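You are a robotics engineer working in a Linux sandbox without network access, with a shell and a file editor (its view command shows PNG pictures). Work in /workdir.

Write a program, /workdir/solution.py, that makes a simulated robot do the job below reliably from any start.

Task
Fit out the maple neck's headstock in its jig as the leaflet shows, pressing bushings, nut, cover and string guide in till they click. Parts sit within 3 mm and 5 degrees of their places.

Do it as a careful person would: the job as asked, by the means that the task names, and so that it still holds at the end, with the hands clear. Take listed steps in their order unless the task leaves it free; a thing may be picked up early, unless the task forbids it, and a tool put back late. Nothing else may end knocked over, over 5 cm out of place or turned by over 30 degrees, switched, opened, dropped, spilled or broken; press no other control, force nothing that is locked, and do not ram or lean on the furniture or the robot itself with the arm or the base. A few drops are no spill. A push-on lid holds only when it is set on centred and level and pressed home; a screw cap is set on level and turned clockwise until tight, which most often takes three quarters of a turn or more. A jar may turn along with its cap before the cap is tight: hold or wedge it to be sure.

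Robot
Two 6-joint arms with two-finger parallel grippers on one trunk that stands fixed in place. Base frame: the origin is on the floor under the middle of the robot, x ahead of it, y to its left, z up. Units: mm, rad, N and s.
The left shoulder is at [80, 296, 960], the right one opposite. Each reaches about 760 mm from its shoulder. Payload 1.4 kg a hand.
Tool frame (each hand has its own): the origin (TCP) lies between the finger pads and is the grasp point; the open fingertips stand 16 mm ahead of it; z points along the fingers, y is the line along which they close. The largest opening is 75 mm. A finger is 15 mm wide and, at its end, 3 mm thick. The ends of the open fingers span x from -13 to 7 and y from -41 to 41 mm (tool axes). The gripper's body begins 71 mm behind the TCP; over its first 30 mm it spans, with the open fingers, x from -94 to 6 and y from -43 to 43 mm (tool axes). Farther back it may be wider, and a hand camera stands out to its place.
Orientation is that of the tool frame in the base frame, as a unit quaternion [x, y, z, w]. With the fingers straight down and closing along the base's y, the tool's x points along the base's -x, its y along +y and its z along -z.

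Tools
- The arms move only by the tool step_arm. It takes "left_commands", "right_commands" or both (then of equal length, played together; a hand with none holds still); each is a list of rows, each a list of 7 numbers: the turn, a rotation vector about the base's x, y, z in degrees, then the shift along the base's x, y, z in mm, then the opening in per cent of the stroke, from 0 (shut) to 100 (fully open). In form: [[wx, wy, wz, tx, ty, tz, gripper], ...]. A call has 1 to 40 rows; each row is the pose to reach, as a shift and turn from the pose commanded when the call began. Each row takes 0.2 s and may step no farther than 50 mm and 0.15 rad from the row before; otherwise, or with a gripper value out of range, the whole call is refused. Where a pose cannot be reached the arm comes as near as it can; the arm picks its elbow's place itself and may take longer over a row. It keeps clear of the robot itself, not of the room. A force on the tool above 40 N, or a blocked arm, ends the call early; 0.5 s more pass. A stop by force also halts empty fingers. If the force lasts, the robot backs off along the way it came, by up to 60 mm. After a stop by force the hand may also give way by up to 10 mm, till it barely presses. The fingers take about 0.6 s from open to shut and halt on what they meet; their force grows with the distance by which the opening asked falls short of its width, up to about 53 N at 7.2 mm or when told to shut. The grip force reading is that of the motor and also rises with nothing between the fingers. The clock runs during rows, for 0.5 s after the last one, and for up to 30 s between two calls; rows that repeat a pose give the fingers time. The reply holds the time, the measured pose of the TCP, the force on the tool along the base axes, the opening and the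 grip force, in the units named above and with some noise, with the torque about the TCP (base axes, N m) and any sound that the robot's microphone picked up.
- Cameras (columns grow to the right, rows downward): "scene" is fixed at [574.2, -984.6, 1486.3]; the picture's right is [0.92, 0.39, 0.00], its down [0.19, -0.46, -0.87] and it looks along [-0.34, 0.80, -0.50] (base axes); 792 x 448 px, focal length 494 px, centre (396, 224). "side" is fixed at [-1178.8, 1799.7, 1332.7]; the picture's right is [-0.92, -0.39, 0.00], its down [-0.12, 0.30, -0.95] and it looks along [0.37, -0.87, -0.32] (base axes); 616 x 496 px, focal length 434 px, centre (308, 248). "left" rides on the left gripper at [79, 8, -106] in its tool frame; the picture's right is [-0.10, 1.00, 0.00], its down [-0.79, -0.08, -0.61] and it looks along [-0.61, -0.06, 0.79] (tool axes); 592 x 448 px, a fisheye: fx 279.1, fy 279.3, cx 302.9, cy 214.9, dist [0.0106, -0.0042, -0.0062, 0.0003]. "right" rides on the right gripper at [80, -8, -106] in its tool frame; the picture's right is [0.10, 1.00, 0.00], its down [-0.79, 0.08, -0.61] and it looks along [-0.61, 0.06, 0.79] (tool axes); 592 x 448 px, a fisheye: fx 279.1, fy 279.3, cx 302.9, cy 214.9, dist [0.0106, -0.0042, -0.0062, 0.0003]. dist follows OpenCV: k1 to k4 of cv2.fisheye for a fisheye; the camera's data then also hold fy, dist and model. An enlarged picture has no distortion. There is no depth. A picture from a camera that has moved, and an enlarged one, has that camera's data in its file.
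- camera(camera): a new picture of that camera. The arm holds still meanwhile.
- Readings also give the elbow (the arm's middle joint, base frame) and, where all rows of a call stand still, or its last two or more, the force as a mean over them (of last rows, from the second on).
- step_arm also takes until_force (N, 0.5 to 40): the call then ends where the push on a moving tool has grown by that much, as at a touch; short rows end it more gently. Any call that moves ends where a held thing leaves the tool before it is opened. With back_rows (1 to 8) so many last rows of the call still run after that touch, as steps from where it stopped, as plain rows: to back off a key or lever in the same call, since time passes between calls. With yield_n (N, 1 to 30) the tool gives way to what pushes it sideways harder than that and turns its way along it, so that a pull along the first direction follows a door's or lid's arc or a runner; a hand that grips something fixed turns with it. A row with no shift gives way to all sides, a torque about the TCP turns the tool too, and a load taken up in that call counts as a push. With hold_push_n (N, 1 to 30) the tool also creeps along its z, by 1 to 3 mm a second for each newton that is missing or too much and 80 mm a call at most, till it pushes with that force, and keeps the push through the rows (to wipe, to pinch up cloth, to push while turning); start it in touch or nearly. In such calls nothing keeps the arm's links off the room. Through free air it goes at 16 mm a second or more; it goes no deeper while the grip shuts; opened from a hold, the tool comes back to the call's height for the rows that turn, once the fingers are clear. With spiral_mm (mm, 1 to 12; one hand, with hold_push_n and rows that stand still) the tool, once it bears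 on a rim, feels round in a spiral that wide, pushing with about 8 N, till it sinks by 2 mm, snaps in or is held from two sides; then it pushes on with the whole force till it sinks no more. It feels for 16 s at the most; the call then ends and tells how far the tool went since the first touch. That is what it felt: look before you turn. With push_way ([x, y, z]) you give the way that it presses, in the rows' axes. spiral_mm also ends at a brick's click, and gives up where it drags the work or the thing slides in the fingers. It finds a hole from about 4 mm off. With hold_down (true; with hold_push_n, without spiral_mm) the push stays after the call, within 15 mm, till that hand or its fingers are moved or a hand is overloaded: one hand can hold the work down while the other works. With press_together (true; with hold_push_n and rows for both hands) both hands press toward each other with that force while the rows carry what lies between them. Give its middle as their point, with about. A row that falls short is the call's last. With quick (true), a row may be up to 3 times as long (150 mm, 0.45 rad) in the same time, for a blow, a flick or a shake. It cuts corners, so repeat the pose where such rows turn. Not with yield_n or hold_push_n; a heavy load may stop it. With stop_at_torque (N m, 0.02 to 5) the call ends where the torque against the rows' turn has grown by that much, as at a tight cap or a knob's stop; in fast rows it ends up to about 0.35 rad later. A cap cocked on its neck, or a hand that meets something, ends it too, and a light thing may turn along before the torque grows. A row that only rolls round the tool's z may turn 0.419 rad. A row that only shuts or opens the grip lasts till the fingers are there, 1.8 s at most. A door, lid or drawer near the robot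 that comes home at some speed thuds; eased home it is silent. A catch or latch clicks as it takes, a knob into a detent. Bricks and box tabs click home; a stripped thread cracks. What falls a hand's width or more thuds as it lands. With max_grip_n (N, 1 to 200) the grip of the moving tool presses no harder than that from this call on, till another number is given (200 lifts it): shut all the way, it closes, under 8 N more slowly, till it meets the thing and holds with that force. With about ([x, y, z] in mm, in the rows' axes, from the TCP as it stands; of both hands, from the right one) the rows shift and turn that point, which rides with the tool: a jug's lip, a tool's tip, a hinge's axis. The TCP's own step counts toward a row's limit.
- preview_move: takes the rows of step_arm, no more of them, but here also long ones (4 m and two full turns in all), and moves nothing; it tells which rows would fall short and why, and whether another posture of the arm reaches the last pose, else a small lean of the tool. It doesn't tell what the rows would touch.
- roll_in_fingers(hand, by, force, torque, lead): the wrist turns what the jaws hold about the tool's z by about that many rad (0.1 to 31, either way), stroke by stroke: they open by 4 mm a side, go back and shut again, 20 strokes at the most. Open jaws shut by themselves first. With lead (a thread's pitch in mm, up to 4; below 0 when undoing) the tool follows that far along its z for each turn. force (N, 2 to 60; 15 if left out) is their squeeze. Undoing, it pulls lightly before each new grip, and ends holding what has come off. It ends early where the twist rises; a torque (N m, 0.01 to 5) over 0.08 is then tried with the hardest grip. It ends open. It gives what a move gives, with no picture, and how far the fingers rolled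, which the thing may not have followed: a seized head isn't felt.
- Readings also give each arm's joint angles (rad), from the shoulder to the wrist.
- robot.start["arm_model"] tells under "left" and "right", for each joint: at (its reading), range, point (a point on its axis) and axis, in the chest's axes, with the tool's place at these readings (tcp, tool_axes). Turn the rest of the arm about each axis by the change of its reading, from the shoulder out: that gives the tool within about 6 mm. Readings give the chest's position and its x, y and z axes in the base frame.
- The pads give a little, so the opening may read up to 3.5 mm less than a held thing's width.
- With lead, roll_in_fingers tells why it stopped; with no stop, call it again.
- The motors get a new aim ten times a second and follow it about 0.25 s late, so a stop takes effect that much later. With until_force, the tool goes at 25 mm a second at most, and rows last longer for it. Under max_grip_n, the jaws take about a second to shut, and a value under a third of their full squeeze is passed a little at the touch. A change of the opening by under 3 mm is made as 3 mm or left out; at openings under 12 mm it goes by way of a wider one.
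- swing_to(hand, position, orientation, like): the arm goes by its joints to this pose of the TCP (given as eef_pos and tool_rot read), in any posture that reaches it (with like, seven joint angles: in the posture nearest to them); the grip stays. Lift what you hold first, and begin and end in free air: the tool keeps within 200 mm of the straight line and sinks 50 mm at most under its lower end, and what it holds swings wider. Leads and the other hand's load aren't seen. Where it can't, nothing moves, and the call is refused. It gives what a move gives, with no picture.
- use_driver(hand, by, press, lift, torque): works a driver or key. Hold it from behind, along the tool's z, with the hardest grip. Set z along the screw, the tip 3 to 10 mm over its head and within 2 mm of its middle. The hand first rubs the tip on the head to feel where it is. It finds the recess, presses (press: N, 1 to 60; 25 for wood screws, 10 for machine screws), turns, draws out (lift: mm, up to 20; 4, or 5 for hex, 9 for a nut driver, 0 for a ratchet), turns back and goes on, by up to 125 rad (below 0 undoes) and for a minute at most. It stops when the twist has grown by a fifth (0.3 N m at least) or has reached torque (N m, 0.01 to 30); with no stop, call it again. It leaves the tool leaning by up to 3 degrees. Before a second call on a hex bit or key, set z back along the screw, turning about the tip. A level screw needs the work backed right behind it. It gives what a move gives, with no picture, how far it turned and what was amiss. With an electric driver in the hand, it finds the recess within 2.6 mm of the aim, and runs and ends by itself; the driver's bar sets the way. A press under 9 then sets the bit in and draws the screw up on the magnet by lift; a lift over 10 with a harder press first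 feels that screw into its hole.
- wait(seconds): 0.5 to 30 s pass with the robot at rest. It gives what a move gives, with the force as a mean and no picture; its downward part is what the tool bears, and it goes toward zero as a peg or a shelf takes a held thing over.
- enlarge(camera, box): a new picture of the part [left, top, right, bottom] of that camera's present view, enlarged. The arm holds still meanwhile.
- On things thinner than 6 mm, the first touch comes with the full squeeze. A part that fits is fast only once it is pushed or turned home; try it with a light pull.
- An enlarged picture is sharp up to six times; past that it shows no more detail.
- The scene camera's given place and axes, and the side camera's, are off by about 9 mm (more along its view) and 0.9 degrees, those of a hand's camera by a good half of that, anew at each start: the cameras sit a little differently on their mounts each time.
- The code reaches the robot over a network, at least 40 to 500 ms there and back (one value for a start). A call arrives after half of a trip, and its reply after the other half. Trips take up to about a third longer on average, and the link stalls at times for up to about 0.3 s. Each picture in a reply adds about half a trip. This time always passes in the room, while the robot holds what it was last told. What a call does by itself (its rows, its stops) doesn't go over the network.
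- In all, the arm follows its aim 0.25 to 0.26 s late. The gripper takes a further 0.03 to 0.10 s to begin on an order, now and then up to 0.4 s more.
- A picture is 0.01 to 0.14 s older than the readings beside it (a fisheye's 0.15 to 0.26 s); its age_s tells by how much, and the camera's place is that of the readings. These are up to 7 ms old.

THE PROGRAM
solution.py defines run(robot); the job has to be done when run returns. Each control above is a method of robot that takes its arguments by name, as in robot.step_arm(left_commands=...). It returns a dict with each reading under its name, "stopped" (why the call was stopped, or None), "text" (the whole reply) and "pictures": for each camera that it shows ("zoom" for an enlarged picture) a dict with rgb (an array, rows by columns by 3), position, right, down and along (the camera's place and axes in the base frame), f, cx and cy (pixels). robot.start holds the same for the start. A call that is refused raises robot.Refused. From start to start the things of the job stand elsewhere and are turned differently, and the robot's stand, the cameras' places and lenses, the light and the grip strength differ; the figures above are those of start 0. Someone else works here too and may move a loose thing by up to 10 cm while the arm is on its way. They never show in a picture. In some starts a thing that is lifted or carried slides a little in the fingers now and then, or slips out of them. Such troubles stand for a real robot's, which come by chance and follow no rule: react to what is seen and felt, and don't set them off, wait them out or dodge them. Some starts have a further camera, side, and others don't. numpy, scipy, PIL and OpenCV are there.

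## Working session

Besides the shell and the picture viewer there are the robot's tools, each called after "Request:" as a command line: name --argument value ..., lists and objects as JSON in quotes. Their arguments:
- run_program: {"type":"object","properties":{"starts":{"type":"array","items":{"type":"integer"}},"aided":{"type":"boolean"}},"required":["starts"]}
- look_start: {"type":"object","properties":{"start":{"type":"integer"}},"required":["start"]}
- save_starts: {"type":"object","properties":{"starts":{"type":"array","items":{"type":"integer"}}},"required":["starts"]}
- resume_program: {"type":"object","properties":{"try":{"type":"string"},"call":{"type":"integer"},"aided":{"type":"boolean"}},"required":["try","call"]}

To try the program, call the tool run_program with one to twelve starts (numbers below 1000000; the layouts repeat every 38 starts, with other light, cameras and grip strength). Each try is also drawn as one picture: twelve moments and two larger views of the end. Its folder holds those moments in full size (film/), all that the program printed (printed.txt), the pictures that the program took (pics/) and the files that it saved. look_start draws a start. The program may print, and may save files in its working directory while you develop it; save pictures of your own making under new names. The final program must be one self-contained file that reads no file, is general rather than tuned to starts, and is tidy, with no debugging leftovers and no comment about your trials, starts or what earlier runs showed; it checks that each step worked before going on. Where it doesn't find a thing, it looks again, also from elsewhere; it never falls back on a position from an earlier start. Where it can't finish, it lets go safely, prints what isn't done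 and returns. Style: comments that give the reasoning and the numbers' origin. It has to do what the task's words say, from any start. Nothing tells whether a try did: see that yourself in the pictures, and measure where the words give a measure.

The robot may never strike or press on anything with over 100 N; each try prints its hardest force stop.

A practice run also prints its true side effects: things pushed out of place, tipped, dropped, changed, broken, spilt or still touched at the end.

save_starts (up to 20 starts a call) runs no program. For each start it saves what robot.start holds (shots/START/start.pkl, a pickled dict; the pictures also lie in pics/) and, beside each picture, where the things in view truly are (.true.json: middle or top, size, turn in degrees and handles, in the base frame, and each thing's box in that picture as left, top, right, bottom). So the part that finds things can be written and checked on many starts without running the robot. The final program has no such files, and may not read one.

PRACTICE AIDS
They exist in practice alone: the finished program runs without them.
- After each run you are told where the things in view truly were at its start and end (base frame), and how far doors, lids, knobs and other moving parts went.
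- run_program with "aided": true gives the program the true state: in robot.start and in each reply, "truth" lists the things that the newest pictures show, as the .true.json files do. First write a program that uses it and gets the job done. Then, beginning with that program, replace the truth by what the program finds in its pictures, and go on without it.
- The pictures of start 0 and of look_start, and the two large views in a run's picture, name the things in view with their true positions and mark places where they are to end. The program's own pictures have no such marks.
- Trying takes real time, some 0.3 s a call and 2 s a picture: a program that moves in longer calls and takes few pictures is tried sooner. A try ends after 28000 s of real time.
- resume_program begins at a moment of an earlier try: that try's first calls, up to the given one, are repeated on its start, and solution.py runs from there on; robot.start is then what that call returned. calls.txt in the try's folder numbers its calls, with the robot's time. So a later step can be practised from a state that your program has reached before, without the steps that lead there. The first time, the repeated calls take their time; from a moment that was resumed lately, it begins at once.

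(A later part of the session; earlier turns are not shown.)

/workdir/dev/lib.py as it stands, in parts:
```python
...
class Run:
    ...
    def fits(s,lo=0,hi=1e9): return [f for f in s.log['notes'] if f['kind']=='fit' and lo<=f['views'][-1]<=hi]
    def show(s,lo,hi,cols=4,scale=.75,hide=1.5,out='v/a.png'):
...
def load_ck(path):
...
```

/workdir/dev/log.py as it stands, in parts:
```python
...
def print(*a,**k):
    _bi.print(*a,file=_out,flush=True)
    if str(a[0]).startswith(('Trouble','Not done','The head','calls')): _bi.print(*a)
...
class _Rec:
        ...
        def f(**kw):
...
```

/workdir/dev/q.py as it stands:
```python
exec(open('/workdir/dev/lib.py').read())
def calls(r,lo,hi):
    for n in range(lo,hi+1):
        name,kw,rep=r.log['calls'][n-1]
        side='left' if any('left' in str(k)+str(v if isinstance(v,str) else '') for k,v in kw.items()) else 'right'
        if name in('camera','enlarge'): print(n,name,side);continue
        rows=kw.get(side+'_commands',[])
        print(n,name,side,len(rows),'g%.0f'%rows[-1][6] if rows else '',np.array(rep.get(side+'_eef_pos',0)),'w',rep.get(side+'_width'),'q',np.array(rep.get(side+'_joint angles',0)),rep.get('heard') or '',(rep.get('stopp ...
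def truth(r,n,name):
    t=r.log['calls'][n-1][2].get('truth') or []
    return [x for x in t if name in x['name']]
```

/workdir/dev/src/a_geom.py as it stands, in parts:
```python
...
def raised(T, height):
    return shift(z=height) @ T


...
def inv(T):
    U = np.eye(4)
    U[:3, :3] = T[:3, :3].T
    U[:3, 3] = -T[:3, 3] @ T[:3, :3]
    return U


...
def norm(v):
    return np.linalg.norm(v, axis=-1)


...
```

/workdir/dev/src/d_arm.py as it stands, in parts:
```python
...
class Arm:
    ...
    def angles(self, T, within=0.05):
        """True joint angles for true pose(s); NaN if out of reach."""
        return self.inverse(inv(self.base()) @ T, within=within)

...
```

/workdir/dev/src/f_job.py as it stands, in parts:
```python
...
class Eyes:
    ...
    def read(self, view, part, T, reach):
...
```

```bash
cd /workdir; cat > /tmp/a.py <<'E'
exec(open('/workdir/dev/q.py').read())
for s,P in (('163',(554,-315,815)),('163',(513,-315,814)),('156',(591,-219,833)),('154',(649,-273,814))):
    r=Run('/workdir/runs/053_start'+s)
    job=load_ck('/workdir/runs/053_start%s/ck_3.pkl'%s);a=job.right
    k=0
    for nt in r.log['notes']:
        if nt['kind']=='run' and nt['side']=='right' and nt['n']>240 and norm(nt['tool'][:3,3]-P)<14 and ('put_away' in nt['who'] or 'thread' in nt['who'] or 'enter' in nt['who']):
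            T=nt['tool'];k+=1
            if k<14: print(s,nt['n'],nt['who'],T[:3,3],T[:3,2],'q',nt['q'],'ik',a.angles(T,15),a.angles(raised(T,25),15))
E
python3 /tmp/a.py | cut -c1-220
```

```text
163 253 ['run', 'land', 'enter'] [ 547.64 -311.42  816.09] [ 0.2  -0.26 -0.94] q [0.05 0.98 1.04 0.97 1.79 0.05] ik [0.07 1.   1.04 0.93 1.85 0.02] [0.07 0.97 0.98 1.01 1.85 0.02]
163 254 ['run', 'push', 'enter'] [ 547.42 -311.44  815.25] [ 0.2  -0.27 -0.94] q [0.05 0.98 1.04 0.96 1.8  0.05] ik [0.07 1.   1.04 0.93 1.86 0.02] [0.07 0.97 0.99 1.01 1.86 0.02]
163 255 ['run', 'push', 'enter'] [ 548.3  -312.06  814.81] [ 0.2  -0.27 -0.94] q [0.04 0.99 1.04 0.96 1.8  0.05] ik [0.07 1.   1.04 0.93 1.86 0.01] [0.07 0.98 0.98 1.01 1.86 0.01]
163 256 ['run', 'push', 'enter'] [ 549.2  -315.38  808.9 ] [ 0.03 -0.12 -0.99] q [-0.02  1.3   0.44  1.4   1.63  0.01] ik [ 0.01  1.31  0.44  1.37  1.69 -0.02] [ 0.01  1.36  0.24  1.51  1.69 -0.03]
163 257 ['run', 'push', 'enter'] [ 553.47 -314.33  810.61] [ 0.07 -0.12 -0.99] q [-0.01  1.24  0.54  1.32  1.63  0.02] ik [ 0.01  1.25  0.55  1.29  1.69 -0.02] [ 0.01  1.3   0.37  1.43  1.69 -0.02]
163 258 ['run', 'push', 'thread'] [ 553.54 -314.88  809.06] [ 0.07 -0.13 -0.99] q [-0.01  1.25  0.54  1.33  1.64  0.02] ik [ 0.01  1.26  0.54  1.29  1.7  -0.02] [ 0.01  1.31  0.35  1.43  1.7  -0.02]
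163 259 ['run', 'push', 'thread'] [ 554.42 -314.38  808.64] [ 0.07 -0.12 -0.99] q [-0.01  1.25  0.53  1.33  1.63  0.02] ik [ 0.01  1.27  0.53  1.29  1.7  -0.02] [ 0.01  1.31  0.34  1.44  1.7  -0.02]
163 260 ['run', 'push', 'thread'] [ 552.92 -312.72  808.49] [ 0.06 -0.12 -0.99] q [-0.01  1.26  0.51  1.35  1.63  0.02] ik [ 0.01  1.28  0.51  1.31  1.69 -0.02] [ 0.01  1.36  0.24  1.5   1.69 -0.02]
163 261 ['run', 'push', 'thread'] [ 553.94 -315.85  808.05] [ 0.06 -0.12 -0.99] q [-0.02  1.26  0.52  1.33  1.64  0.01] ik [ 0.01  1.27  0.52  1.3   1.7  -0.02] [ 0.01  1.33  0.3   1.46  1.7  -0.02]
163 262 ['run', 'push', 'thread'] [ 553.27 -312.19  807.69] [ 0.07 -0.12 -0.99] q [-0.01  1.23  0.57  1.3   1.63  0.01] ik [ 0.01  1.25  0.58  1.27  1.69 -0.02] [ 0.01  1.27  0.43  1.39  1.69 -0.02]
163 263 ['run', 'push', 'thread'] [ 552.03 -315.62  807.72] [ 0.06 -0.12 -0.99] q [-0.02  1.23  0.57  1.31  1.64  0.01] ik [ 0.01  1.25  0.58  1.27  1.7  -0.02] [ 0.01  1.27  0.43  1.39  1.7  -0.02]
163 264 ['run', 'push', 'thread'] [ 553.62 -314.97  806.78] [ 0.06 -0.12 -0.99] q [-0.01  1.25  0.54  1.32  1.63  0.02] ik [ 0.01  1.27  0.54  1.29  1.7  -0.02] [ 0.01  1.31  0.35  1.43  1.7  -0.02]
163 347 ['run', 'land', 'enter'] [ 549.64 -320.81  816.9 ] [ 0.3   0.14 -0.94] q [-0.12  0.87  1.23  0.78  1.34 -0.01] ik [-0.1   0.88  1.24  0.74  1.4  -0.05] [-0.1   0.85  1.19  0.82  1.4  -0.05]
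163 510 ['run', 'land', 'enter'] [ 508.22 -320.33  819.58] [-0.03  0.13 -0.99] q [-0.15  1.06  0.89  1.27  1.39  0.41] ik [-0.13  1.07  0.9   1.23  1.45  0.37] [-0.13  1.05  0.83  1.32  1.45  0.37]
163 511 ['run', 'push', 'enter'] [ 508.94 -320.18  815.35] [-0.03  0.13 -0.99] q [-0.15  1.06  0.9   1.26  1.39  0.41] ik [-0.13  1.08  0.9   1.22  1.45  0.37] [-0.13  1.06  0.84  1.3   1.45  0.37]
163 512 ['run', 'push', 'enter'] [ 510.38 -319.35  815.21] [-0.03  0.13 -0.99] q [-0.15  1.08  0.87  1.28  1.39  0.4 ] ik [-0.13  1.09  0.87  1.24  1.45  0.36] [-0.13  1.08  0.8   1.32  1.45  0.36]
163 530 ['run', 'land', 'enter'] [ 511.36 -321.85  816.97] [ 0.09  0.23 -0.97] q [-0.12  0.94  1.11  1.07  1.28 -0.31] ik [-0.11  0.95  1.11  1.03  1.34 -0.35] [-0.11  0.93  1.05  1.11  1.34 -0.35]
163 531 ['run', 'push', 'enter'] [ 511.78 -321.61  813.63] [ 0.09  0.23 -0.97] q [-0.12  0.94  1.11  1.06  1.28 -0.31] ik [-0.1   0.95  1.12  1.02  1.34 -0.35] [-0.1   0.93  1.06  1.1   1.34 -0.35]
163 532 ['run', 'push', 'enter'] [ 509.75 -319.26  810.99] [ 0.09  0.22 -0.97] q [-0.12  0.93  1.14  1.04  1.28 -0.31] ik [-0.1   0.95  1.14  1.    1.34 -0.35] [-0.1   0.92  1.09  1.08  1.34 -0.35]
163 533 ['run', 'push', 'enter'] [ 508.2  -316.24  806.39] [ 0.19  0.06 -0.98] q [-0.05  0.81  1.37  0.81  1.45 -0.26] ik [-0.03  0.82  1.37  0.77  1.51 -0.3 ] [-0.03  0.79  1.33  0.85  1.51 -0.3 ]
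163 534 ['run', 'push', 'enter'] [ 507.95 -317.03  805.82] [ 0.19  0.05 -0.98] q [-0.05  0.81  1.38  0.8   1.46 -0.26] ik [-0.03  0.82  1.38  0.76  1.52 -0.3 ] [-0.03  0.78  1.34  0.84  1.52 -0.3 ]
156 482 ['run', 'land', 'enter'] [ 586.97 -219.69  823.34] [ 0.38 -0.01 -0.93] q [0.14 0.91 1.14 0.67 1.62 0.7 ] ik [0.12 0.92 1.14 0.71 1.62 0.68] [0.12 0.9  1.08 0.79 1.62 0.68]
156 483 ['run', 'land', 'enter'] [ 586.99 -221.2   821.48] [ 0.37 -0.01 -0.93] q [0.14 0.91 1.14 0.67 1.61 0.69] ik [0.11 0.92 1.13 0.71 1.62 0.68] [0.11 0.9  1.08 0.79 1.62 0.68]
154 477 ['run', 'land', 'enter'] [ 645.85 -269.44  818.05] [ 0.5  -0.17 -0.85] q [ 0.09  1.13  0.78  0.75  1.79 -0.  ] ik [ 0.11  1.16  0.78  0.72  1.8  -0.02] [ 0.11  1.15  0.7   0.8   1.8  -0.02]
154 478 ['run', 'land', 'enter'] [ 644.07 -269.79  817.67] [ 0.5  -0.18 -0.85] q [0.09 1.12 0.8  0.74 1.79 0.  ] ik [ 0.12  1.15  0.79  0.71  1.81 -0.02] [ 0.12  1.14  0.72  0.8   1.81 -0.02]
154 479 ['run', 'land', 'enter'] [ 643.5  -270.3   816.91] [ 0.49 -0.18 -0.85] q [0.09 1.13 0.79 0.75 1.79 0.01] ik [ 0.11  1.16  0.78  0.72  1.81 -0.02] [ 0.11  1.15  0.71  0.81  1.81 -0.02]
154 480 ['run', 'land', 'enter'] [ 645.86 -270.13  821.26] [ 0.5  -0.18 -0.85] q [0.09 1.13 0.77 0.76 1.79 0.  ] ik [ 0.11  1.16  0.77  0.73  1.81 -0.02] [ 0.11  1.15  0.69  0.82  1.81 -0.02]
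154 481 ['run', 'land', 'enter'] [ 643.54 -268.28  817.35] [ 0.5  -0.18 -0.85] q [0.09 1.12 0.8  0.74 1.79 0.  ] ik [ 0.12  1.15  0.79  0.71  1.81 -0.02] [ 0.12  1.14  0.72  0.8   1.81 -0.02]
154 482 ['run', 'land', 'enter'] [ 645.81 -268.43  822.52] [ 0.51 -0.17 -0.84] q [0.09 1.12 0.8  0.74 1.79 0.  ] ik [ 0.12  1.15  0.79  0.71  1.81 -0.02] [ 0.12  1.13  0.71  0.8   1.81 -0.02]
154 483 ['run', 'land', 'enter'] [ 643.15 -267.9   816.82] [ 0.49 -0.17 -0.85] q [0.09 1.13 0.8  0.74 1.79 0.  ] ik [ 0.12  1.15  0.79  0.71  1.8  -0.02] [ 0.12  1.14  0.72  0.8   1.8  -0.02]
154 484 ['run', 'land', 'enter'] [ 645.09 -268.86  820.24] [ 0.51 -0.17 -0.84] q [0.09 1.11 0.81 0.73 1.79 0.  ] ik [ 0.12  1.14  0.81  0.7   1.8  -0.02] [ 0.12  1.13  0.73  0.78  1.8  -0.02]
154 485 ['run', 'push', 'enter'] [ 642.28 -268.9   814.85] [ 0.5  -0.18 -0.85] q [0.09 1.12 0.83 0.72 1.79 0.  ] ik [ 0.12  1.14  0.82  0.69  1.81 -0.02] [ 0.12  1.13  0.75  0.78  1.81 -0.02]
154 486 ['run', 'push', 'enter'] [ 643.41 -269.55  814.87] [ 0.49 -0.18 -0.85] q [0.08 1.14 0.79 0.75 1.79 0.  ] ik [ 0.12  1.16  0.78  0.72  1.81 -0.02] [ 0.12  1.15  0.71  0.81  1.81 -0.02]
154 505 ['run', 'land', 'enter'] [ 642.4  -271.53  819.71] [ 0.66 -0.06 -0.75] q [ 0.05  0.9   1.3   0.25  1.67 -0.  ] ik [ 0.08  0.92  1.3   0.22  1.69 -0.03] [ 0.08  0.89  1.26  0.3   1.69 -0.03]
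154 506 ['run', 'land', 'enter'] [ 643.91 -273.43  819.34] [ 0.67 -0.07 -0.74] q [ 0.05  0.9   1.3   0.24  1.67 -0.  ] ik [ 0.08  0.93  1.3   0.21  1.69 -0.03] [ 0.08  0.89  1.26  0.29  1.69 -0.03]
154 507 ['run', 'land', 'enter'] [ 641.59 -271.78  819.26] [ 0.66 -0.07 -0.74] q [ 0.05  0.89  1.32  0.24  1.67 -0.01] ik [ 0.08  0.92  1.31  0.21  1.69 -0.03] [ 0.08  0.88  1.28  0.28  1.69 -0.03]
```

```bash
cd /workdir; sed -n 180,260p runs/053_start156/dev.txt | cut -c1-130; cat > /tmp/a.py <<'E'
exec(open('/workdir/dev/q.py').read())
r=Run('/workdir/runs/053_start156')
fs=[f for f in r.fits() if f['shape']=='BUSHING' and norm(f['T'][:3,3]-(596.02,-183.79,780.09))<0.05]
n=fs[0]['views'][0];print(n)
for k in range(n-14,n+12):
    if k in r.info: print(k,[(x['centre'],x['tilt']) for x in truth(r,k,'bushing') if x['centre'][1]<-100])
r.show(n-12,n+8,4,0.9)
E
python3 /tmp/a.py | cut -c1-220
```

```text
move bushing [494.5  391.73 751.8    0.01   0.04  -1.41] cost 1.56 left [361.57   6.71 739.36   0.     0.   -60.  ] False tilt 5 l
   see bushing [493.72 391.7  751.81  -0.02   0.14  -1.41] 0.98 158
   land 3 [ 0.64 -0.4  -0.03] [-0.86 -0.58  0.59]
   grip [-0.53 -0.54  0.07] 12.9
   held [ 0.95  0.35  0.74 -0.76  1.84  0.  ] 0.95 99
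move bushing [359.28   7.48 739.36   0.     0.   -60.  ] cost 0.36 right [ 592.93 -181.47  778.08    0.07    0.05  -91.39] True ti
   see bushing [361.54   8.07 739.33  -0.01   0.01 -60.  ] 0.96 154
   land 2 [-1.05 -0.21 -0.77] [-0.31 -0.05  1.53]
   grip [1.1  0.6  0.42] 12.9
   held [-0.23  0.43  0.68 -0.18 -0.15  0.  ] 1.00 119
   base [ 0.26 -0.35  0.01 -0.14  0.04 -0.03] 0.98 110
   post [-0.1  -0.02  0.  ] 0.90 117
   land 1 [-0.3   0.73 -0.14] [0. 0. 0.]
   land   [2.53 0.32 2.14] [-0.27 11.92 -0.16]
   touch  [ 3.19 -2.29 -3.11] [-0.73 11.64 -0.31]
   slide  [ 1.71 -2.21 -2.55] [-0.59 11.79 -0.34]
   right  [ 1.16 -1.87 -2.26] [-0.41 -0.22 -0.11]
   sink   [ 1.44 -1.23 -2.58] [-0.25 -0.33 -0.03]
   held [ 0.15 -0.48 -0.71 -0.09  0.02  0.  ] 1.00 119
   base [ 0.43  0.2   0.23 -0.16  0.03  0.05] 0.99 101
   post [-0.2   0.09  0.  ] 0.88 117
   land 1 [ 0.01  0.34 -0.18] [0. 0. 0.]
   land   [-0.56 -1.56  2.18] [ 9.96 -5.96 -0.11]
   touch  [-0.32 -4.01 -2.96] [ 9.79 -6.1  -0.15]
   slide  [ 1.6   0.89 -2.86] [10.42 -6.38 -0.12]
   right  [  1.19   1.03 -13.06] [-0.24 -0.54 -0.23]
   sink   [  0.58   0.01 -13.78] [-0.36 -0.37 -0.2 ]
   thread [ 0.25  0.28  2.07 -0.04 -0.13  0.12]
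   thread [ 0.01  0.35  2.4   0.06  0.15 -0.  ]
   line [ 0.58  0.28  0.01 -0.1   0.1  -0.08] 0.98 130
   see bushing [ 596.02 -183.79  780.09    0.26    0.06  -91.39] 0.99 93
   line [ 0.18 -0.17 -0.23 -0.15  0.19  0.22] 0.97 100
   see bushing [ 595.45 -179.48  780.09    0.1    -0.05  -91.39] 1.00 105
   line [ 0.5  -0.   -0.27 -0.14  0.09 -0.06] 0.99 161
   see bushing [ 596.28 -181.19  780.09    0.13   -0.04  -91.39] 0.96 103
MISHAP the bushing does not stand in its hole
   see bushing [ 596.5  -181.07  780.09    0.09   -0.04  -91.39] 0.97 107
move bushing [ 596.5  -181.07  780.09    0.09   -0.04  -91.39] cost 2.61 right [ 592.93 -181.47  778.08    0.07    0.05  -91.39] T
   see bushing [ 597.27 -178.37  780.1     0.14   -0.1   -91.39] 0.85 108
   land 1 [-1.03  0.69 -0.64] [0. 0. 0.]
   grip [0.77 1.1  0.4 ] 12.9
   held [  0.36  -0.6   -0.95 -16.4   -7.83   0.31] 0.37 133
   SLID [-0.28 -0.28 -4.49 -1.79 -1.05 -0.  ] 0.99 145
   base [ 0.82  0.35  0.09 -0.04  0.08  0.19] 1.00 54
   post [-0.37 -0.27 -0.01] 0.94 117
   land 5 [ 0.97 -0.1  -1.33] [0.65 0.82 2.  ]
   land   [ 0.82 -2.53  3.32] [ 9.95  5.86 -0.11]
   touch  [ 1.09 -7.01 -8.61] [ 8.95  5.48 -0.26]
   slide  [-1.62 -3.11 -7.14] [9.63 5.98 0.26]
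   right  [ -1.76  -3.8  -10.88] [-0.63 -0.14 -0.04]
   sink   [  0.6   -6.93 -10.9 ] [-1.74 -0.3  -0.07]
   held [-0.01 -0.02 -0.01 -0.06 -0.13 -0.  ] 0.99 144
   base [ 0.69  0.39 -0.28 -0.1   0.17  0.16] 0.98 58
   post [-0.41 -0.23 -0.01] 0.96 116
   land 1 [0.04 0.26 0.43] [0. 0. 0.]
   land   [-0.63 -1.59  1.57] [10.52 -5.98  0.04]
   touch  [ 0.12 -5.38 -8.46] [ 9.61 -6.35  0.01]
   slide  [ 5.59 -1.78 -9.73] [ 9.62 -6.74 -0.32]
   right  [  7.45  -0.08 -11.7 ] [-0.2  -1.09 -0.57]
   sink   [  1.58  -7.08 -12.  ] [-1.58 -0.65 -0.13]
   held [ 0.03  0.   -0.02  0.06 -0.06 -0.  ] 0.99 146
   base [ 1.45  0.37  0.15 -0.07  0.05  0.18] 0.96 55
   post [-0.36 -0.19 -0.  ] 0.97 117
   land 4 [-0.3   0.42 -0.31] [1.47 0.65 3.5 ]
   land   [2.21 0.31 2.31] [-0.28 11.72 -0.04]
   touch  [ 2.92 -2.09 -4.84] [-0.79 11.36 -0.19]
   slide  [ 1.44 -2.27 -4.85] [-0.58 11.47 -0.34]
   right  [ -1.19  -6.58 -11.54] [-1.34 -0.36  0.22]
   sink   [  0.63  -5.78 -10.79] [-1.45 -0.31  0.08]
   thread [ 0.22 -3.97  7.42 -0.85 -0.27  0.06]
   thread [ 0.67 -3.17  6.88 -0.61 -0.3  -0.07]
   thread [-3.1  -5.33  6.65 -0.91  0.02  0.36]
   thread [ 1.82 -3.69  6.61 -0.85 -0.24 -0.04]
   thread [-0.85 -4.11  6.65 -0.79  0.04  0.13]
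   thread [ 0.58 -4.14  6.5  -0.77 -0.13  0.08]
   held [-0.    0.03  0.04  3.19  1.89  0.  ] 1.00 141
   base [ 1.05  0.95  0.21 -0.03  0.07  0.17] 1.00 57
   post [-0.4  -0.12 -0.  ] 0.96 117
   land 1 [0.4  0.42 0.  ] [0. 0. 0.]
   land   [ 1.33 -1.95  2.  ] [10.1   6.01 -0.16]
   touch  [ 2.49 -6.6  -8.26] [ 9.09  5.64 -0.32]
283
271 [([596.0, -166.0, 818.0], 1)]
283 [([596.0, -165.0, 789.0], 5)]
285 [([596.0, -165.0, 789.0], 5)]
287 [([596.0, -165.0, 789.0], 5)]
289 [([596.0, -165.0, 789.0], 5)]
291 [([596.0, -165.0, 789.0], 5)]
```

View /workdir/v/a.png

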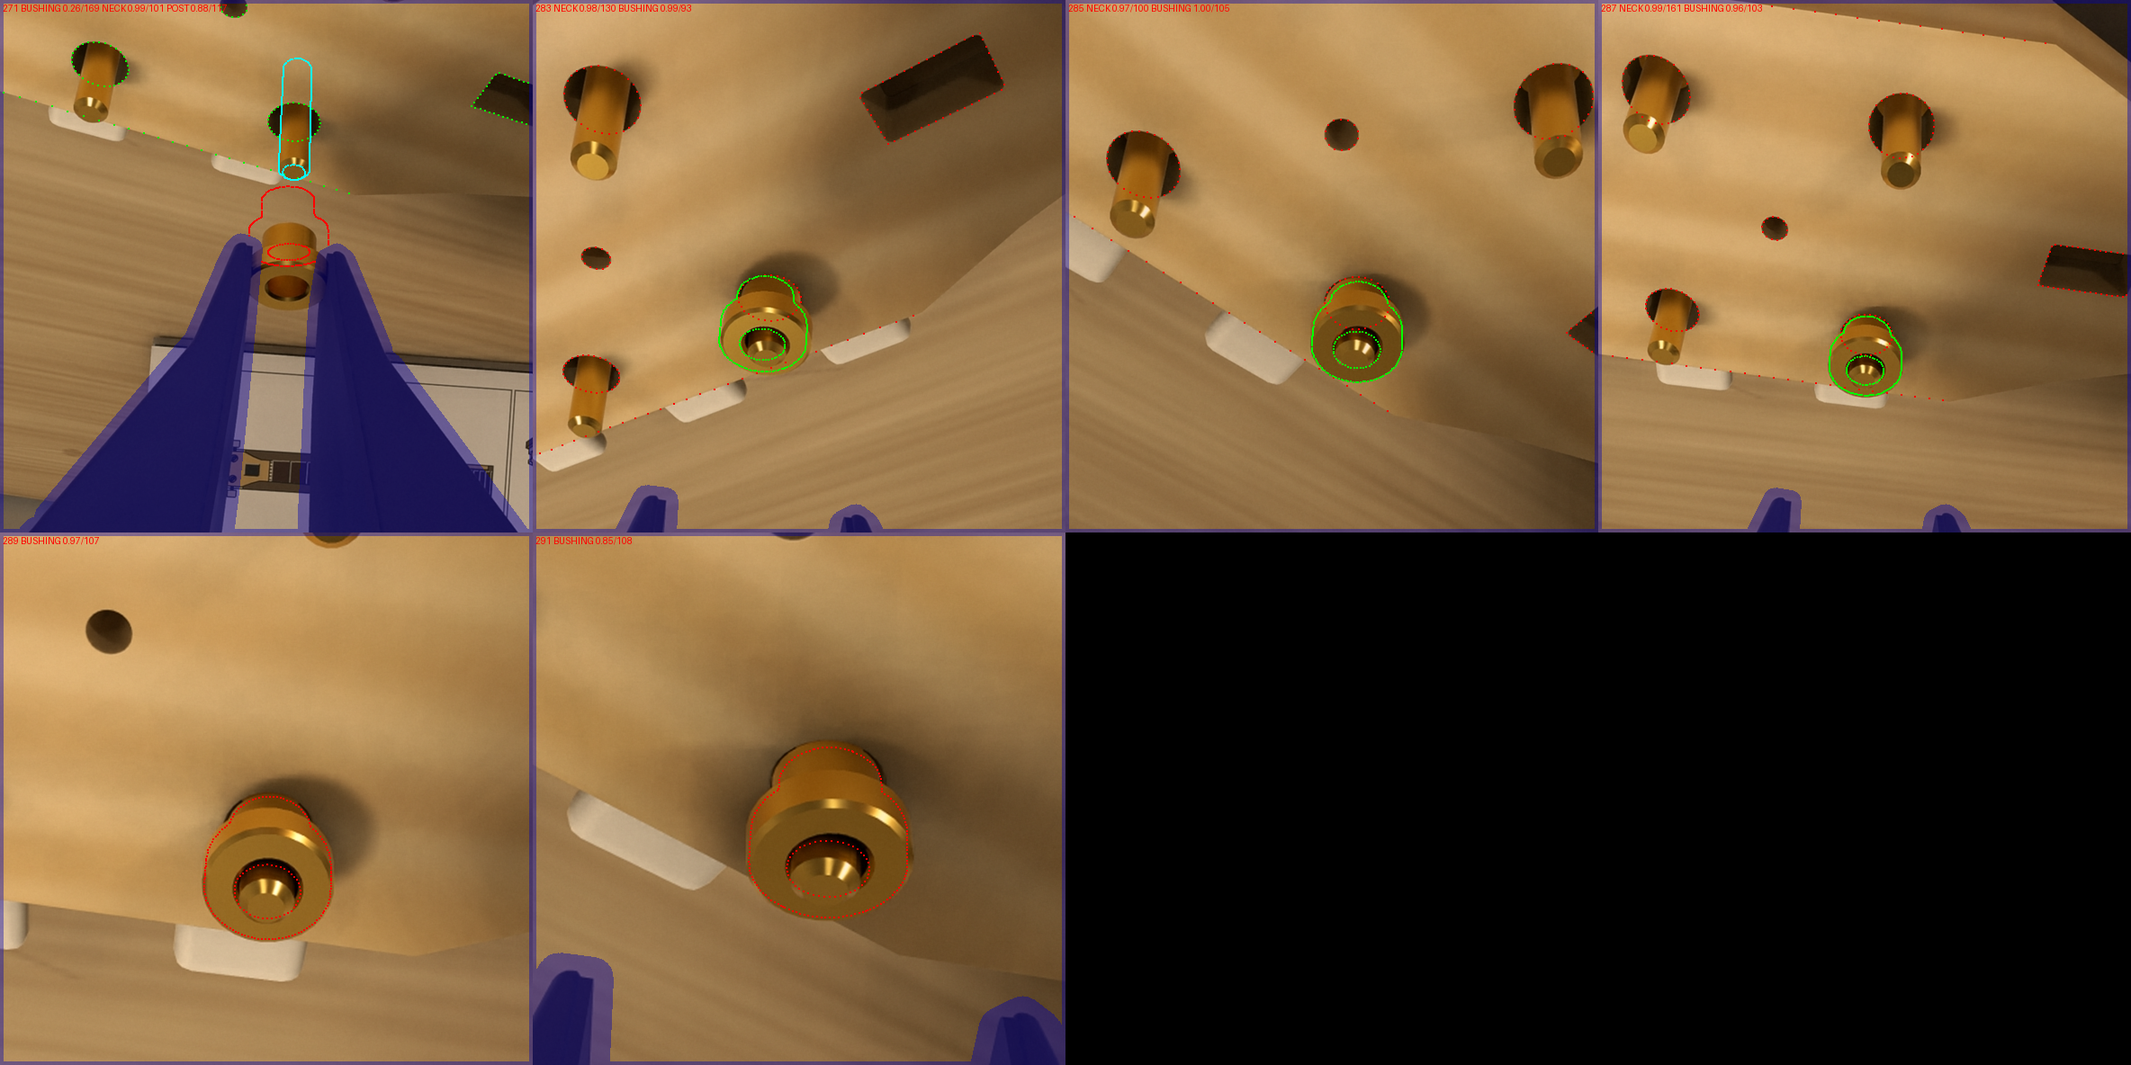

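```bash
cd /workdir; cat > /tmp/a.py <<'E'
import glob,re,numpy as np
rows=[]
for d in sorted(glob.glob('/workdir/runs/05[0-3]*')):
    L=[l for l in open(d+'/dev.txt').read().split('\n') if not l.startswith('   #')]
    for i,l in enumerate(L):
        if l.startswith('   thread') and not L[i+1].startswith('   thread'):
            j=i
            while L[j].startswith('   thread'): j-=1
            hs=[float(re.findall(r'-?\d+\.\d*',x)[2]) for x in L[j+1:i+1]]
            out='?'
            for m in L[i+1:i+14]:
                if 'does not stand' in m: out='RIM';break
                if m.startswith('   press'): out='in';break
                if m.startswith('   held'): out='retry';break
            rows.append((out,hs,d[-12:]))
ins=np.array([(h[0],h[-1],len(h)) for o,h,d in rows if o=='in'])
print(len(ins));print('first',np.percentile(ins[:,0],[0,1,5,25,50,75,90,95,99,100]).round(2));print('last',np.percentile(ins[:,1],[0,1,5,25,50,75,90,95,99,100]).round(2));print(np.bincount(ins[:,2].astype(int)))
for o,h,d in rows:
    if o!='in' or len(h)>2 or h[-1]>2.3: print(o,d,h)
E
python3 /tmp/a.py
```

```text
255
first [-2.77  0.65  1.2   2.    2.76  3.38  4.52  5.57  6.8  12.68]
last [-2.82 -0.46  0.2   1.09  1.71  2.3   2.73  3.03  3.61  3.98]
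[  0   0 203  28  10   4  10]
in /050_start10 [3.38, 2.42]
in /050_start38 [5.53, 5.25, 2.43, 1.06]
in /050_start41 [4.78, 0.55, 1.04]
in /050_start41 [5.72, 2.14, 0.33]
in /050_start41 [6.2, 2.51, 1.9]
in /050_start41 [3.36, 3.13]
in /050_start44 [5.06, 1.47, 0.8]
in /050_start46 [3.77, 4.33, 3.64, 3.76, 3.84, 2.83]
in /050_start46 [3.55, 2.66]
RIM /050_start47 [2.85, 2.37]
retry /050_start47 [9.53, 9.67, 9.33, 9.37, 9.81, 9.05]
retry /050_start47 [9.51, 9.66, 9.3, 9.44, 9.49, 8.83]
retry /050_start47 [9.96, 10.16, 9.75, 9.89, 10.04, 9.58]
retry /050_start47 [9.82, 9.71, 9.41, 9.23, 9.68, 9.03]
retry /050_start47 [9.43, 9.44, 9.13, 9.18, 9.32, 8.86]
retry /050_start47 [9.66, 9.35, 9.56, 9.17, 9.51, 9.05]
retry /050_start47 [10.59, 11.0, 10.6, 10.67, 10.73, 10.18]
retry /050_start47 [10.33, 10.87, 10.44, 10.59, 10.64, 9.96]
retry /050_start47 [10.61, 10.35, 10.21, 10.16, 10.32, 9.73]
retry /050_start47 [10.46, 10.23, 10.5, 10.36, 10.6, 9.93]
retry /050_start47 [10.35, 10.44, 10.0, 10.15, 10.33, 9.75]
retry /050_start47 [10.78, 10.71, 10.26, 10.4, 10.69, 9.83]
retry /050_start47 [10.64, 10.75, 10.37, 10.69, 10.65, 10.07]
retry /050_start47 [10.47, 10.76, 10.45, 10.77, 10.34, 10.07]
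retry /050_start47 [10.78, 10.97, 10.67, 10.71, 10.69, 10.0]
retry /050_start47 [11.35, 10.7, 10.64, 10.8, 10.8, 10.22]
retry /050_start47 [10.02, 10.21, 9.9, 10.06, 9.8, 9.64]
retry /050_start47 [10.48, 10.59, 10.26, 10.35, 10.47, 9.6]
retry /050_start47 [10.56, 10.56, 10.34, 10.57, 10.28, 9.79]
retry /050_start47 [10.62, 10.72, 10.49, 10.46, 10.62, 9.91]
retry /050_start47 [10.33, 10.34, 9.98, 10.32, 10.4, 9.72]
retry /050_start47 [10.62, 10.72, 10.56, 10.73, 10.59, 10.14]
retry /050_start47 [10.16, 10.29, 10.26, 10.37, 9.97, 9.8]
retry /050_start47 [10.25, 10.36, 10.05, 10.17, 10.19, 9.71]
retry /050_start47 [10.04, 10.17, 10.12, 9.83, 10.06, 9.66]
retry /050_start47 [10.99, 10.19, 9.99, 10.22, 10.2, 9.73]
retry /050_start47 [10.34, 10.24, 10.19, 10.09, 10.0, 9.47]
retry /050_start47 [10.61, 10.77, 10.43, 10.78, 10.77, 10.36]
retry /050_start47 [10.57, 10.7, 10.38, 10.62, 10.48, 10.08]
retry /050_start47 [10.38, 10.3, 9.88, 10.2, 10.37, 9.69]
retry /050_start47 [10.69, 10.38, 10.6, 10.2, 10.58, 9.89]
retry /050_start47 [11.12, 10.8, 11.11, 11.1, 11.09, 10.31]
retry /050_start47 [10.79, 10.59, 10.63, 10.11, 10.9, 9.8]
retry /050_start47 [10.3, 10.6, 10.81, 10.1, 10.65, 9.8]
retry /050_start47 [10.53, 10.42, 10.38, 10.44, 10.36, 9.89]
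retry /050_start47 [10.55, 10.45, 10.41, 10.58, 10.65, 10.12]
retry /050_start47 [10.31, 10.11, 10.14, 10.73, 10.32, 9.78]
retry /050_start47 [10.33, 10.12, 10.0, 10.51, 10.15, 9.57]
retry /050_start47 [10.42, 10.14, 10.12, 10.27, 10.46, 9.95]
retry /050_start47 [10.46, 10.22, 10.36, 10.73, 10.07, 9.67]
retry /050_start47 [11.16, 10.17, 9.85, 10.04, 10.69, 9.46]
retry /050_start47 [11.21, 10.2, 10.2, 10.11, 10.53, 9.62]
retry /050_start47 [10.42, 10.43, 10.3, 10.2, 10.52, 10.14]
retry /050_start47 [10.76, 11.07, 10.65, 10.45, 10.55, 10.19]
retry /050_start47 [10.89, 10.59, 10.57, 10.66, 10.48, 10.09]
retry /050_start47 [10.98, 10.69, 10.62, 10.72, 11.02, 10.45]
retry /050_start47 [10.37, 10.31, 10.07, 10.4, 10.9, 9.87]
retry /050_start47 [10.63, 10.32, 10.56, 10.59, 10.79, 9.94]
retry /050_start47 [10.57, 10.57, 10.71, 10.6, 10.46, 10.17]
retry /050_start47 [10.85, 11.0, 10.79, 10.73, 10.52, 10.1]
retry /050_start47 [10.7, 10.75, 10.7, 10.65, 10.52, 10.3]
retry /050_start47 [10.14, 10.35, 10.0, 10.26, 10.33, 9.86]
retry /050_start47 [12.55, 12.5, 11.78, 12.18, 12.15, 11.96]
retry /050_start47 [13.33, 13.29, 12.68, 12.51, 12.3, 11.69]
retry /050_start47 [13.89, 13.85, 13.4, 11.26, 10.67, 9.67]
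retry /050_start47 [11.82, 11.61, 11.43, 11.48, 11.47, 10.98]
retry /050_start47 [12.22, 12.07, 11.82, 12.0, 11.87, 11.07]
retry /050_start47 [10.79, 10.76, 10.52, 10.59, 10.54, 10.12]
retry /050_start47 [10.45, 10.35, 10.46, 10.71, 10.45, 9.97]
retry /050_start47 [10.54, 10.55, 10.1, 10.28, 10.31, 9.96]
retry /050_start47 [10.32, 10.58, 10.32, 10.42, 10.45, 9.61]
retry /050_start47 [10.47, 10.29, 10.18, 10.49, 10.21, 9.66]
retry /050_start47 [10.52, 10.79, 10.16, 10.47, 10.39, 9.95]
retry /050_start47 [10.35, 10.18, 9.95, 10.27, 10.44, 9.5]
retry /050_start47 [10.75, 10.04, 9.89, 9.99, 9.92, 9.66]
retry /050_start47 [11.07, 10.97, 10.34, 10.42, 10.57, 10.18]
retry /050_start47 [10.6, 11.19, 10.63, 11.04, 10.68, 10.26]
retry /050_start47 [11.12, 11.33, 10.98, 11.07, 11.23, 10.39]
retry /050_start47 [10.05, 10.09, 10.11, 9.9, 10.01, 9.49]
retry /050_start47 [10.27, 10.31, 10.13, 10.27, 10.25, 9.61]
retry /050_start47 [10.3, 9.91, 10.28, 10.05, 10.19, 9.71]
retry /050_start47 [10.36, 10.47, 10.36, 10.43, 10.53, 10.01]
retry /050_start47 [10.28, 10.42, 10.36, 10.32, 10.55, 10.24]
retry /050_start47 [10.7, 10.76, 10.5, 10.72, 10.64, 10.29]
retry /050_start47 [11.07, 10.86, 10.98, 10.8, 10.83, 10.43]
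retry /050_start47 [11.04, 10.88, 10.68, 10.7, 10.72, 10.25]
retry /050_start47 [10.95, 10.74, 10.74, 10.36, 10.68, 10.08]
retry /050_start47 [10.13, 10.41, 10.39, 10.35, 10.38, 9.42]
retry /050_start47 [10.53, 10.5, 10.4, 9.68, 10.3, 10.04]
retry /050_start47 [11.11, 11.22, 10.9, 11.08, 10.99, 10.27]
retry /050_start47 [10.45, 10.3, 10.6, 10.37, 10.67, 9.87]
retry /050_start47 [10.78, 10.03, 9.99, 9.92, 9.79, 9.39]
retry /050_start47 [10.69, 9.93, 9.54, 10.16, 9.78, 9.2]
retry /050_start47 [10.24, 10.45, 10.0, 10.2, 10.32, 9.98]
retry /050_start47 [10.44, 10.34, 10.3, 10.39, 10.23, 9.87]
retry /050_start47 [10.26, 10.19, 9.8, 10.24, 10.26, 9.88]
retry /050_start47 [10.65, 10.66, 10.52, 10.5, 10.47, 10.14]
retry /050_start47 [11.19, 9.99, 10.38, 10.1, 10.13, 9.6]
retry /050_start47 [10.44, 10.12, 10.44, 10.31, 10.35, 9.96]
retry /050_start47 [9.93, 9.84, 9.81, 9.94, 10.05, 9.7]
retry /050_start47 [10.57, 10.9, 10.47, 10.69, 10.82, 9.94]
retry /050_start47 [10.02, 9.94, 10.02, 9.83, 10.08, 9.48]
retry /050_start47 [10.4, 10.41, 10.42, 10.33, 10.42, 9.92]
retry /050_start47 [12.13, 11.72, 11.74, 11.68, 11.92, 11.33]
retry /050_start47 [12.06, 11.64, 12.01, 11.91, 12.1, 11.37]
retry /050_start47 [10.93, 10.9, 10.75, 11.14, 10.95, 10.39]
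retry /050_start47 [10.35, 10.23, 10.41, 10.2, 10.48, 9.86]
retry /050_start47 [11.22, 11.41, 11.24, 10.94, 11.23, 10.77]
retry /050_start47 [10.98, 10.79, 10.7, 10.6, 10.9, 10.57]
retry /050_start47 [12.09, 11.72, 12.03, 11.66, 12.08, 11.09]
retry /050_start47 [11.68, 11.69, 11.4, 11.64, 11.97, 11.01]
retry /050_start47 [11.23, 11.19, 11.24, 11.31, 11.29, 10.67]
retry /050_start47 [11.07, 10.9, 11.04, 11.1, 10.9, 10.6]
retry /050_start47 [11.35, 11.25, 10.92, 11.1, 11.21, 10.5]
retry /050_start47 [10.97, 10.96, 10.92, 10.67, 10.87, 10.44]
retry /050_start47 [10.76, 11.02, 10.71, 10.69, 10.87, 10.26]
in /050_start49 [3.36, 2.33]
in /050_start49 [3.81, 3.91, 3.36, 3.3]
retry /050_start49 [11.28, 11.19, 10.71, 10.86, 10.68, 10.13]
retry /050_start49 [27.14, 5.19, -10.35, 8.27]
retry /050_start49 [7.11, 7.15, 7.01, 7.27, 6.82, 6.41]
in /050_start49 [2.85, 2.54]
in /050_start51 [3.2, 3.29]
in /050_start51 [3.4, 2.6]
in /050_start55 [3.82, 2.54, 1.71]
in s/050_start8 [3.18, 2.39]
in s/050_start8 [12.68, 2.62, 1.25]
in s/050_start8 [3.36, 2.61]
in s/050_start8 [3.0, 2.31]
in /051_start47 [3.2, 2.57]
in /051_start47 [4.69, 3.47, 2.75]
in /051_start47 [3.22, 2.82]
in /051_start47 [3.39, 2.76]
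in /051_start76 [5.53, 4.99, 4.6, 2.86, 2.13]
in /051_start76 [5.98, 5.42, 2.59, 3.24]
in /051_start76 [3.47, 3.72]
in /051_start77 [2.86, 3.0]
in /051_start79 [5.85, 4.88, 2.93, 1.95]
in /051_start81 [3.63, 3.16, 2.45]
in /051_start81 [5.41, 5.03, 2.67, 2.42]
in /051_start81 [2.95, 2.46]
in /051_start82 [4.22, 3.58, 3.62]
in /051_start82 [3.94, 4.1, 3.01, 2.66]
in /051_start82 [3.63, 3.24, 3.07]
in /051_start83 [6.68, 2.68, 2.5]
in /051_start85 [3.22, 2.49]
in /051_start85 [2.93, 2.43]
in /051_start87 [5.02, 3.17, 2.36]
in /051_start87 [5.71, 5.84, 2.67, 2.56]
in /051_start87 [4.1, 4.05, 3.74, 3.98, 3.62, 3.6]
in /051_start87 [3.12, 2.67]
in /051_start87 [5.43, 3.56, 3.02]
in /051_start88 [3.94, 3.13, 2.08]
in /051_start88 [3.89, 1.61, 1.41]
in /051_start88 [5.3, 4.81, 4.5, 4.48, 4.15, 1.07]
in /051_start92 [3.7, 3.72, 3.34, 2.98]
in /051_start92 [3.59, 2.91]
in /051_start94 [3.78, 3.89, 3.85, 3.62, 3.55, 3.12]
in /051_start94 [6.95, 2.08, 1.23]
in /051_start94 [3.53, 2.71]
in 052_start114 [4.23, 3.44, 2.29]
in 052_start114 [2.54, 2.47]
in 052_start115 [4.24, 1.59, 0.49]
in 052_start115 [2.0, 2.54]
in 052_start115 [3.72, 3.03, 1.66]
in 052_start118 [4.47, 4.92, 4.62, 5.18, 2.05, 2.44]
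in 052_start121 [4.32, 3.55, 2.26]
in 052_start121 [2.7, 2.67]
in 052_start122 [3.55, 2.77]
in 052_start122 [3.16, 2.37]
in 052_start125 [5.93, 5.5, 5.25, 0.8, 0.61]
in 052_start125 [3.31, 2.85]
in 052_start125 [3.16, 2.79]
in 052_start125 [5.65, 5.53, 5.49, 5.68, 5.78, 1.7]
in 052_start129 [2.94, 2.4]
in 052_start129 [3.22, 2.48]
in 052_start129 [3.96, 3.75, 4.13, 3.91, 3.76, 3.25]
in 053_start152 [4.02, 3.06, 1.67]
in 053_start153 [3.96, 2.66, 1.37]
in 053_start153 [3.22, 2.53]
in 053_start154 [5.06, 1.82, 0.91]
RIM 053_start155 [2.15, 0.84]
in 053_start155 [7.11, 3.73, 4.57, 3.2, 2.6]
RIM 053_start156 [2.07, 2.4]
retry 053_start156 [7.42, 6.88, 6.65, 6.61, 6.65, 6.5]
RIM 053_start156 [3.26, 3.41]
retry 053_start156 [8.99, 8.41, 7.73, 7.95, 8.09, 6.94]
retry 053_start156 [8.66, 7.97, 8.03, 7.84, 7.9, 7.1]
in 053_start156 [4.0, 3.34, 2.41]
in 053_start157 [6.17, 5.66, 5.43, 5.63, 5.83, 2.5]
in 053_start158 [4.96, 5.32, 5.67, 2.6, 2.89]
in 053_start158 [4.09, 4.3, 3.44, 2.39]
in 053_start158 [3.73, 1.33, 1.67]
in 053_start159 [4.58, 1.3, 1.08]
in 053_start159 [3.18, 2.33]
in 053_start160 [4.45, 4.43, 1.52, 0.59]
in 053_start161 [3.18, 2.56]
in 053_start161 [2.95, 2.45]
in 053_start161 [3.16, 2.61]
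in 053_start162 [5.76, 3.34, 3.98]
in 053_start162 [3.5, 2.31]
? 053_start163 [12.67, 12.25, 12.07, 11.65, 11.29, 10.38]
in 053_start163 [3.7, 4.18, 3.62, 3.67, 4.13, 3.2]
in 053_start163 [3.02, 2.86]
in 053_start163 [3.82, 3.96, 3.76, 3.95, 3.63, 3.43]
in 053_start163 [4.55, 2.6, 2.51]
```

```bash
cd /workdir; grep -n -B22 -A1 "does not stand" runs/053_start155/dev.txt | cut -c1-120; cat > /tmp/a.py <<'E'
exec(open('/workdir/dev/q.py').read())
r=Run('/workdir/runs/053_start156')
for nt in r.log['notes']:
    if nt['kind']=='run' and 272<=nt['n']<=282: print(nt['n'],nt['who'],nt['tool'][:3,3],nt['tool'][:3,2],r.log['calls'][nt['n']-1][2]['right_width'],(nt['aims'][-1]-nt['q'])*1000)
import collections
# sideways spring at release, all bushings
for d in sorted(glob.glob('/workdir/runs/053*')):
    r=Run(d);N=[nt for nt in r.log['notes'] if nt['kind']=='run'];out=[]
    for a,b,c,e in zip(N,N[1:],N[2:],N[3:]):
        if 'thread' in a['who'] and 'ease' in b['who']:
            out.append('%s%s'%((inv(a['tool'])@c['tool'])[:3,3].round(1),round((inv(a['tool'])@e['tool'])[1,3],1)))
    print(d[-3:],' '.join(out))
E
python3 /tmp/a.py | cut -c1-260
```

```text
187-   held [ 1.35 -0.34  1.14 -0.74  2.21 -0.1 ] 0.99 107
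188-move bushing [397.18  -5.28 739.48   0.     0.   -30.  ] cost 0.85 right [ 635.66 -212.14  778.69    0.04   -0.13  -
189-   see bushing [398.5   -4.4  739.46  -0.01   0.02 -30.  ] 0.97 153
190-   land 1 [-1.04  0.16 -0.18] [0. 0. 0.]
191-   grip [ 0.63  0.85 -0.15] 12.9
192-   held [ 0.02  0.18  0.34 -0.38 -0.27  0.  ] 1.00 123
193-   base [ 0.16 -0.03 -1.08  0.02  0.21 -0.13] 0.99 104
194-   post [ 0.13 -0.03  0.01] 0.95 116
195-   land 8 [-0.38  0.17 -1.34] [-1.58 -0.55 -2.95]
196-   land   [-1.46  0.24  3.34] [  0.54 -12.3   -0.38]
197-   touch  [-2.02 -0.23 -1.81] [  0.31 -12.3   -0.63]
198-   slide  [-0.23 -0.62 -2.03] [ -0.04 -12.27  -0.03]
199-   right  [ 0.79 -0.12 -9.89] [-0.05 -0.45 -0.15]
200-   sink   [-0.52 -0.64 -8.33] [-0.27  0.28 -0.02]
201-   thread [ 0.17  0.42  2.15 -0.02  0.12 -0.37]
202-   thread [-0.02  0.57  0.84  0.01  0.14  0.19]
203-   line [ 1.24 -0.19 -0.56 -0.    0.22 -0.07] 0.96 132
204-   see bushing [ 640.78 -214.57  780.71    0.19   -0.18  -59.56] 0.95 109
205-   line [ 0.53  0.13 -0.35  0.04  0.18  0.08] 0.97 96
206-   see bushing [ 640.18 -209.4   780.7     0.09   -0.27  -59.56] 1.00 107
207-   line [ 0.35 -0.37 -0.11 -0.05  0.08 -0.12] 0.98 176
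208-   see bushing [ 641.11 -212.    780.7     0.1    -0.2   -59.56] 0.98 108
209:MISHAP the bushing does not stand in its hole
210-   see bushing [ 640.94 -212.08  780.71    0.09   -0.23  -59.56] 0.98 108
272 ['run', 'land', 'enter'] [ 585.58 -178.91  819.24] [ 0.49 -0.02 -0.87] 12.9 [  5.91 -29.26  20.76 -24.85  10.71  -9.36]
273 ['run', 'push', 'enter'] [ 583.18 -179.05  814.1 ] [ 0.49 -0.02 -0.87] 12.9 [ 2.66 28.59 -2.74  6.84  3.38 -8.27]
274 ['run', 'push', 'enter'] [ 587.82 -180.98  814.17] [ 0.5  -0.02 -0.87] 12.9 [-10.83  23.04  -4.06 -22.05  17.52  -9.8 ]
275 ['run', 'push', 'enter'] [ 591.61 -182.71  804.16] [ 0.33  0.07 -0.94] 12.9 [-9.95 11.58  0.9  11.4  -2.78  2.08]
276 ['run', 'push', 'enter'] [ 590.64 -182.14  803.43] [ 0.33  0.07 -0.94] 12.9 [ -5.09 -15.98  23.28  33.45 -12.92   4.66]
277 ['run', 'push', 'thread'] [ 590.95 -182.19  800.17] [ 0.34  0.08 -0.94] 12.9 [ -4.38 -11.83  17.04   3.61  -9.22  -4.82]
278 ['run', 'push', 'thread'] [ 590.99 -182.04  800.49] [ 0.34  0.08 -0.94] 12.9 [-3.3  10.31 28.04  7.03 -5.42  7.32]
279 ['run', 'ease', 'let_go'] [ 591.4  -181.18  803.04] [ 0.34  0.08 -0.94] 12.9 [-1.96  1.28  8.84 -8.35 -2.93 -1.4 ]
280 ['run', 'grip', 'let_go'] [ 591.67 -180.79  803.69] [ 0.34  0.08 -0.94] 23.8 [-2.72  2.61  7.92 -6.87 -3.08 -0.13]
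281 ['run', 'move', 'let_go'] [ 594.46 -180.37  838.24] [ 0.35  0.08 -0.93] 23.8 [ -3.61 -34.46  22.33 -10.59  -7.53   6.57]
282 ['run', 'travel', 'go'] [ 585.04 -174.94  846.34] [ 0.31 -0.27 -0.91] 23.8 [ 3.86 -1.77 10.17 -6.48  8.34  3.69]
152 [-2.7  0.7 -1.4]-1.0 [-1.8  0.3 -1.4]-0.5 [-2.3 -0.1 -1.1]0.7 [-1.2  1.7 -2. ]0.9 [-2.4 -0.6 -1.4]-0.5 [-1.1  1.6 -1.6]1.6
153 [-2.1  0.6 -1.9]-0.6 [-1.9 -1.4 -2. ]-0.4 [-1.4 -1.1 -0.3]-0.4 [ 0.2 -1.  -1.5]-1.3 [ 0.6  0.1 -0.7]0.2 [ 1.  -0.3 -0. ]-0.9
154 [-2.3 -0.6 -1.5]-1.0 [-1.6 -0.6 -1. ]0.2 [-1.6  0.5 -0.7]0.2 [-1.6  2.4 -0.6]2.6 [-2.1  1.  -0.9]1.5 [-0.9  1.7 -1. ]1.4
155 [-4.3  1.3 -4.7]0.8 [-1.6  2.1 -1.5]1.4 [-2.2  0.2 -1. ]-0.2 [-1.9 -2.1 -1.1]-1.7 [-0.4 -0.5 -2.1]0.6 [-1.2  1.5 -1.5]0.6 [-1.3  1.1 -1.7]-0.9
156 [-2.   1.1 -2.7]0.9 [-1.1  1.2 -0.7]0.4 [-3.   1.3 -2.3]0.2 [-1.7  1.9 -0.8]0.9 [-1.7  1.9 -1.8]1.1 [-0.9 -0.1 -0.3]-1.6 [-0.1 -1.8 -2. ]-2.6 [ 0.8 -1.8 -2. ]-2.8
157 [-1.7  0.4 -0.8]0.6 [ 0.4  1.6 -0.3]1.2 [ 0.3  0.4 -0.1]0.1 [-0.4 -0.4 -1. ]1.8 [-0.9 -1.6 -0.7]0.2 [-0.7  0.8 -0.9]1.6
158 [-0.6  1.2 -0.1]0.7 [-1.  -1.4 -0.4]-0.5 [-2.3 -1.3 -1.6]-0.3 [-0.3  1.3 -0.6]1.7 [-1.6 -1.2 -1.6]-0.8 [-1.2  1.1 -1.9]0.8
159 [-0.8 -0.4 -0.4]-0.1 [-1.4  0.5 -1.2]0.1 [-0.8  1.2 -0.7]0.4 [ 0.1 -1.2 -1.1]-0.8 [ 0.4 -0.5 -0.6]0.1 [-1.  -0.5 -0.7]-0.7
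160 [-1.  -1.6 -1.8]-3.7 [-2.2 -1.1 -1. ]-0.0 [-2.3 -0.2 -1.2]1.2 [-0.6 -0.6 -1.8]0.3 [-0.1 -1.5 -1.3]-2.0 [-0.1 -2.4 -1.6]-2.1
161 [-0.6  1.  -1.1]1.0 [-1.3  1.2 -0.7]1.7 [-0.7  1.4 -1. ]1.3 [-0.4  1.4 -0.6]0.6 [ 0.3  1.5 -1. ]2.0 [ 0.1  0.7 -0.7]1.5
162 [-1.7  1.6 -1.8]0.8 [-1.6 -1.3 -1.5]-0.4 [-0.6 -1.  -0.4]0.8 [ 0.1 -0.4 -1.2]-2.3 [-1.2 -0.5 -1.6]0.2 [-1.1 -1.6 -1.3]-0.7
163 [-0.8 -0.9 -1.2]-0.3 [-1.1  0.6 -0.3]1.6 [-0.3  0.2 -0.3]0.1 [-0.7 -1.3 -0.9]-0.0 [-0.1  0.4 -0.9]-0.7 [ 0.4  1.  -0.5]0.4
```

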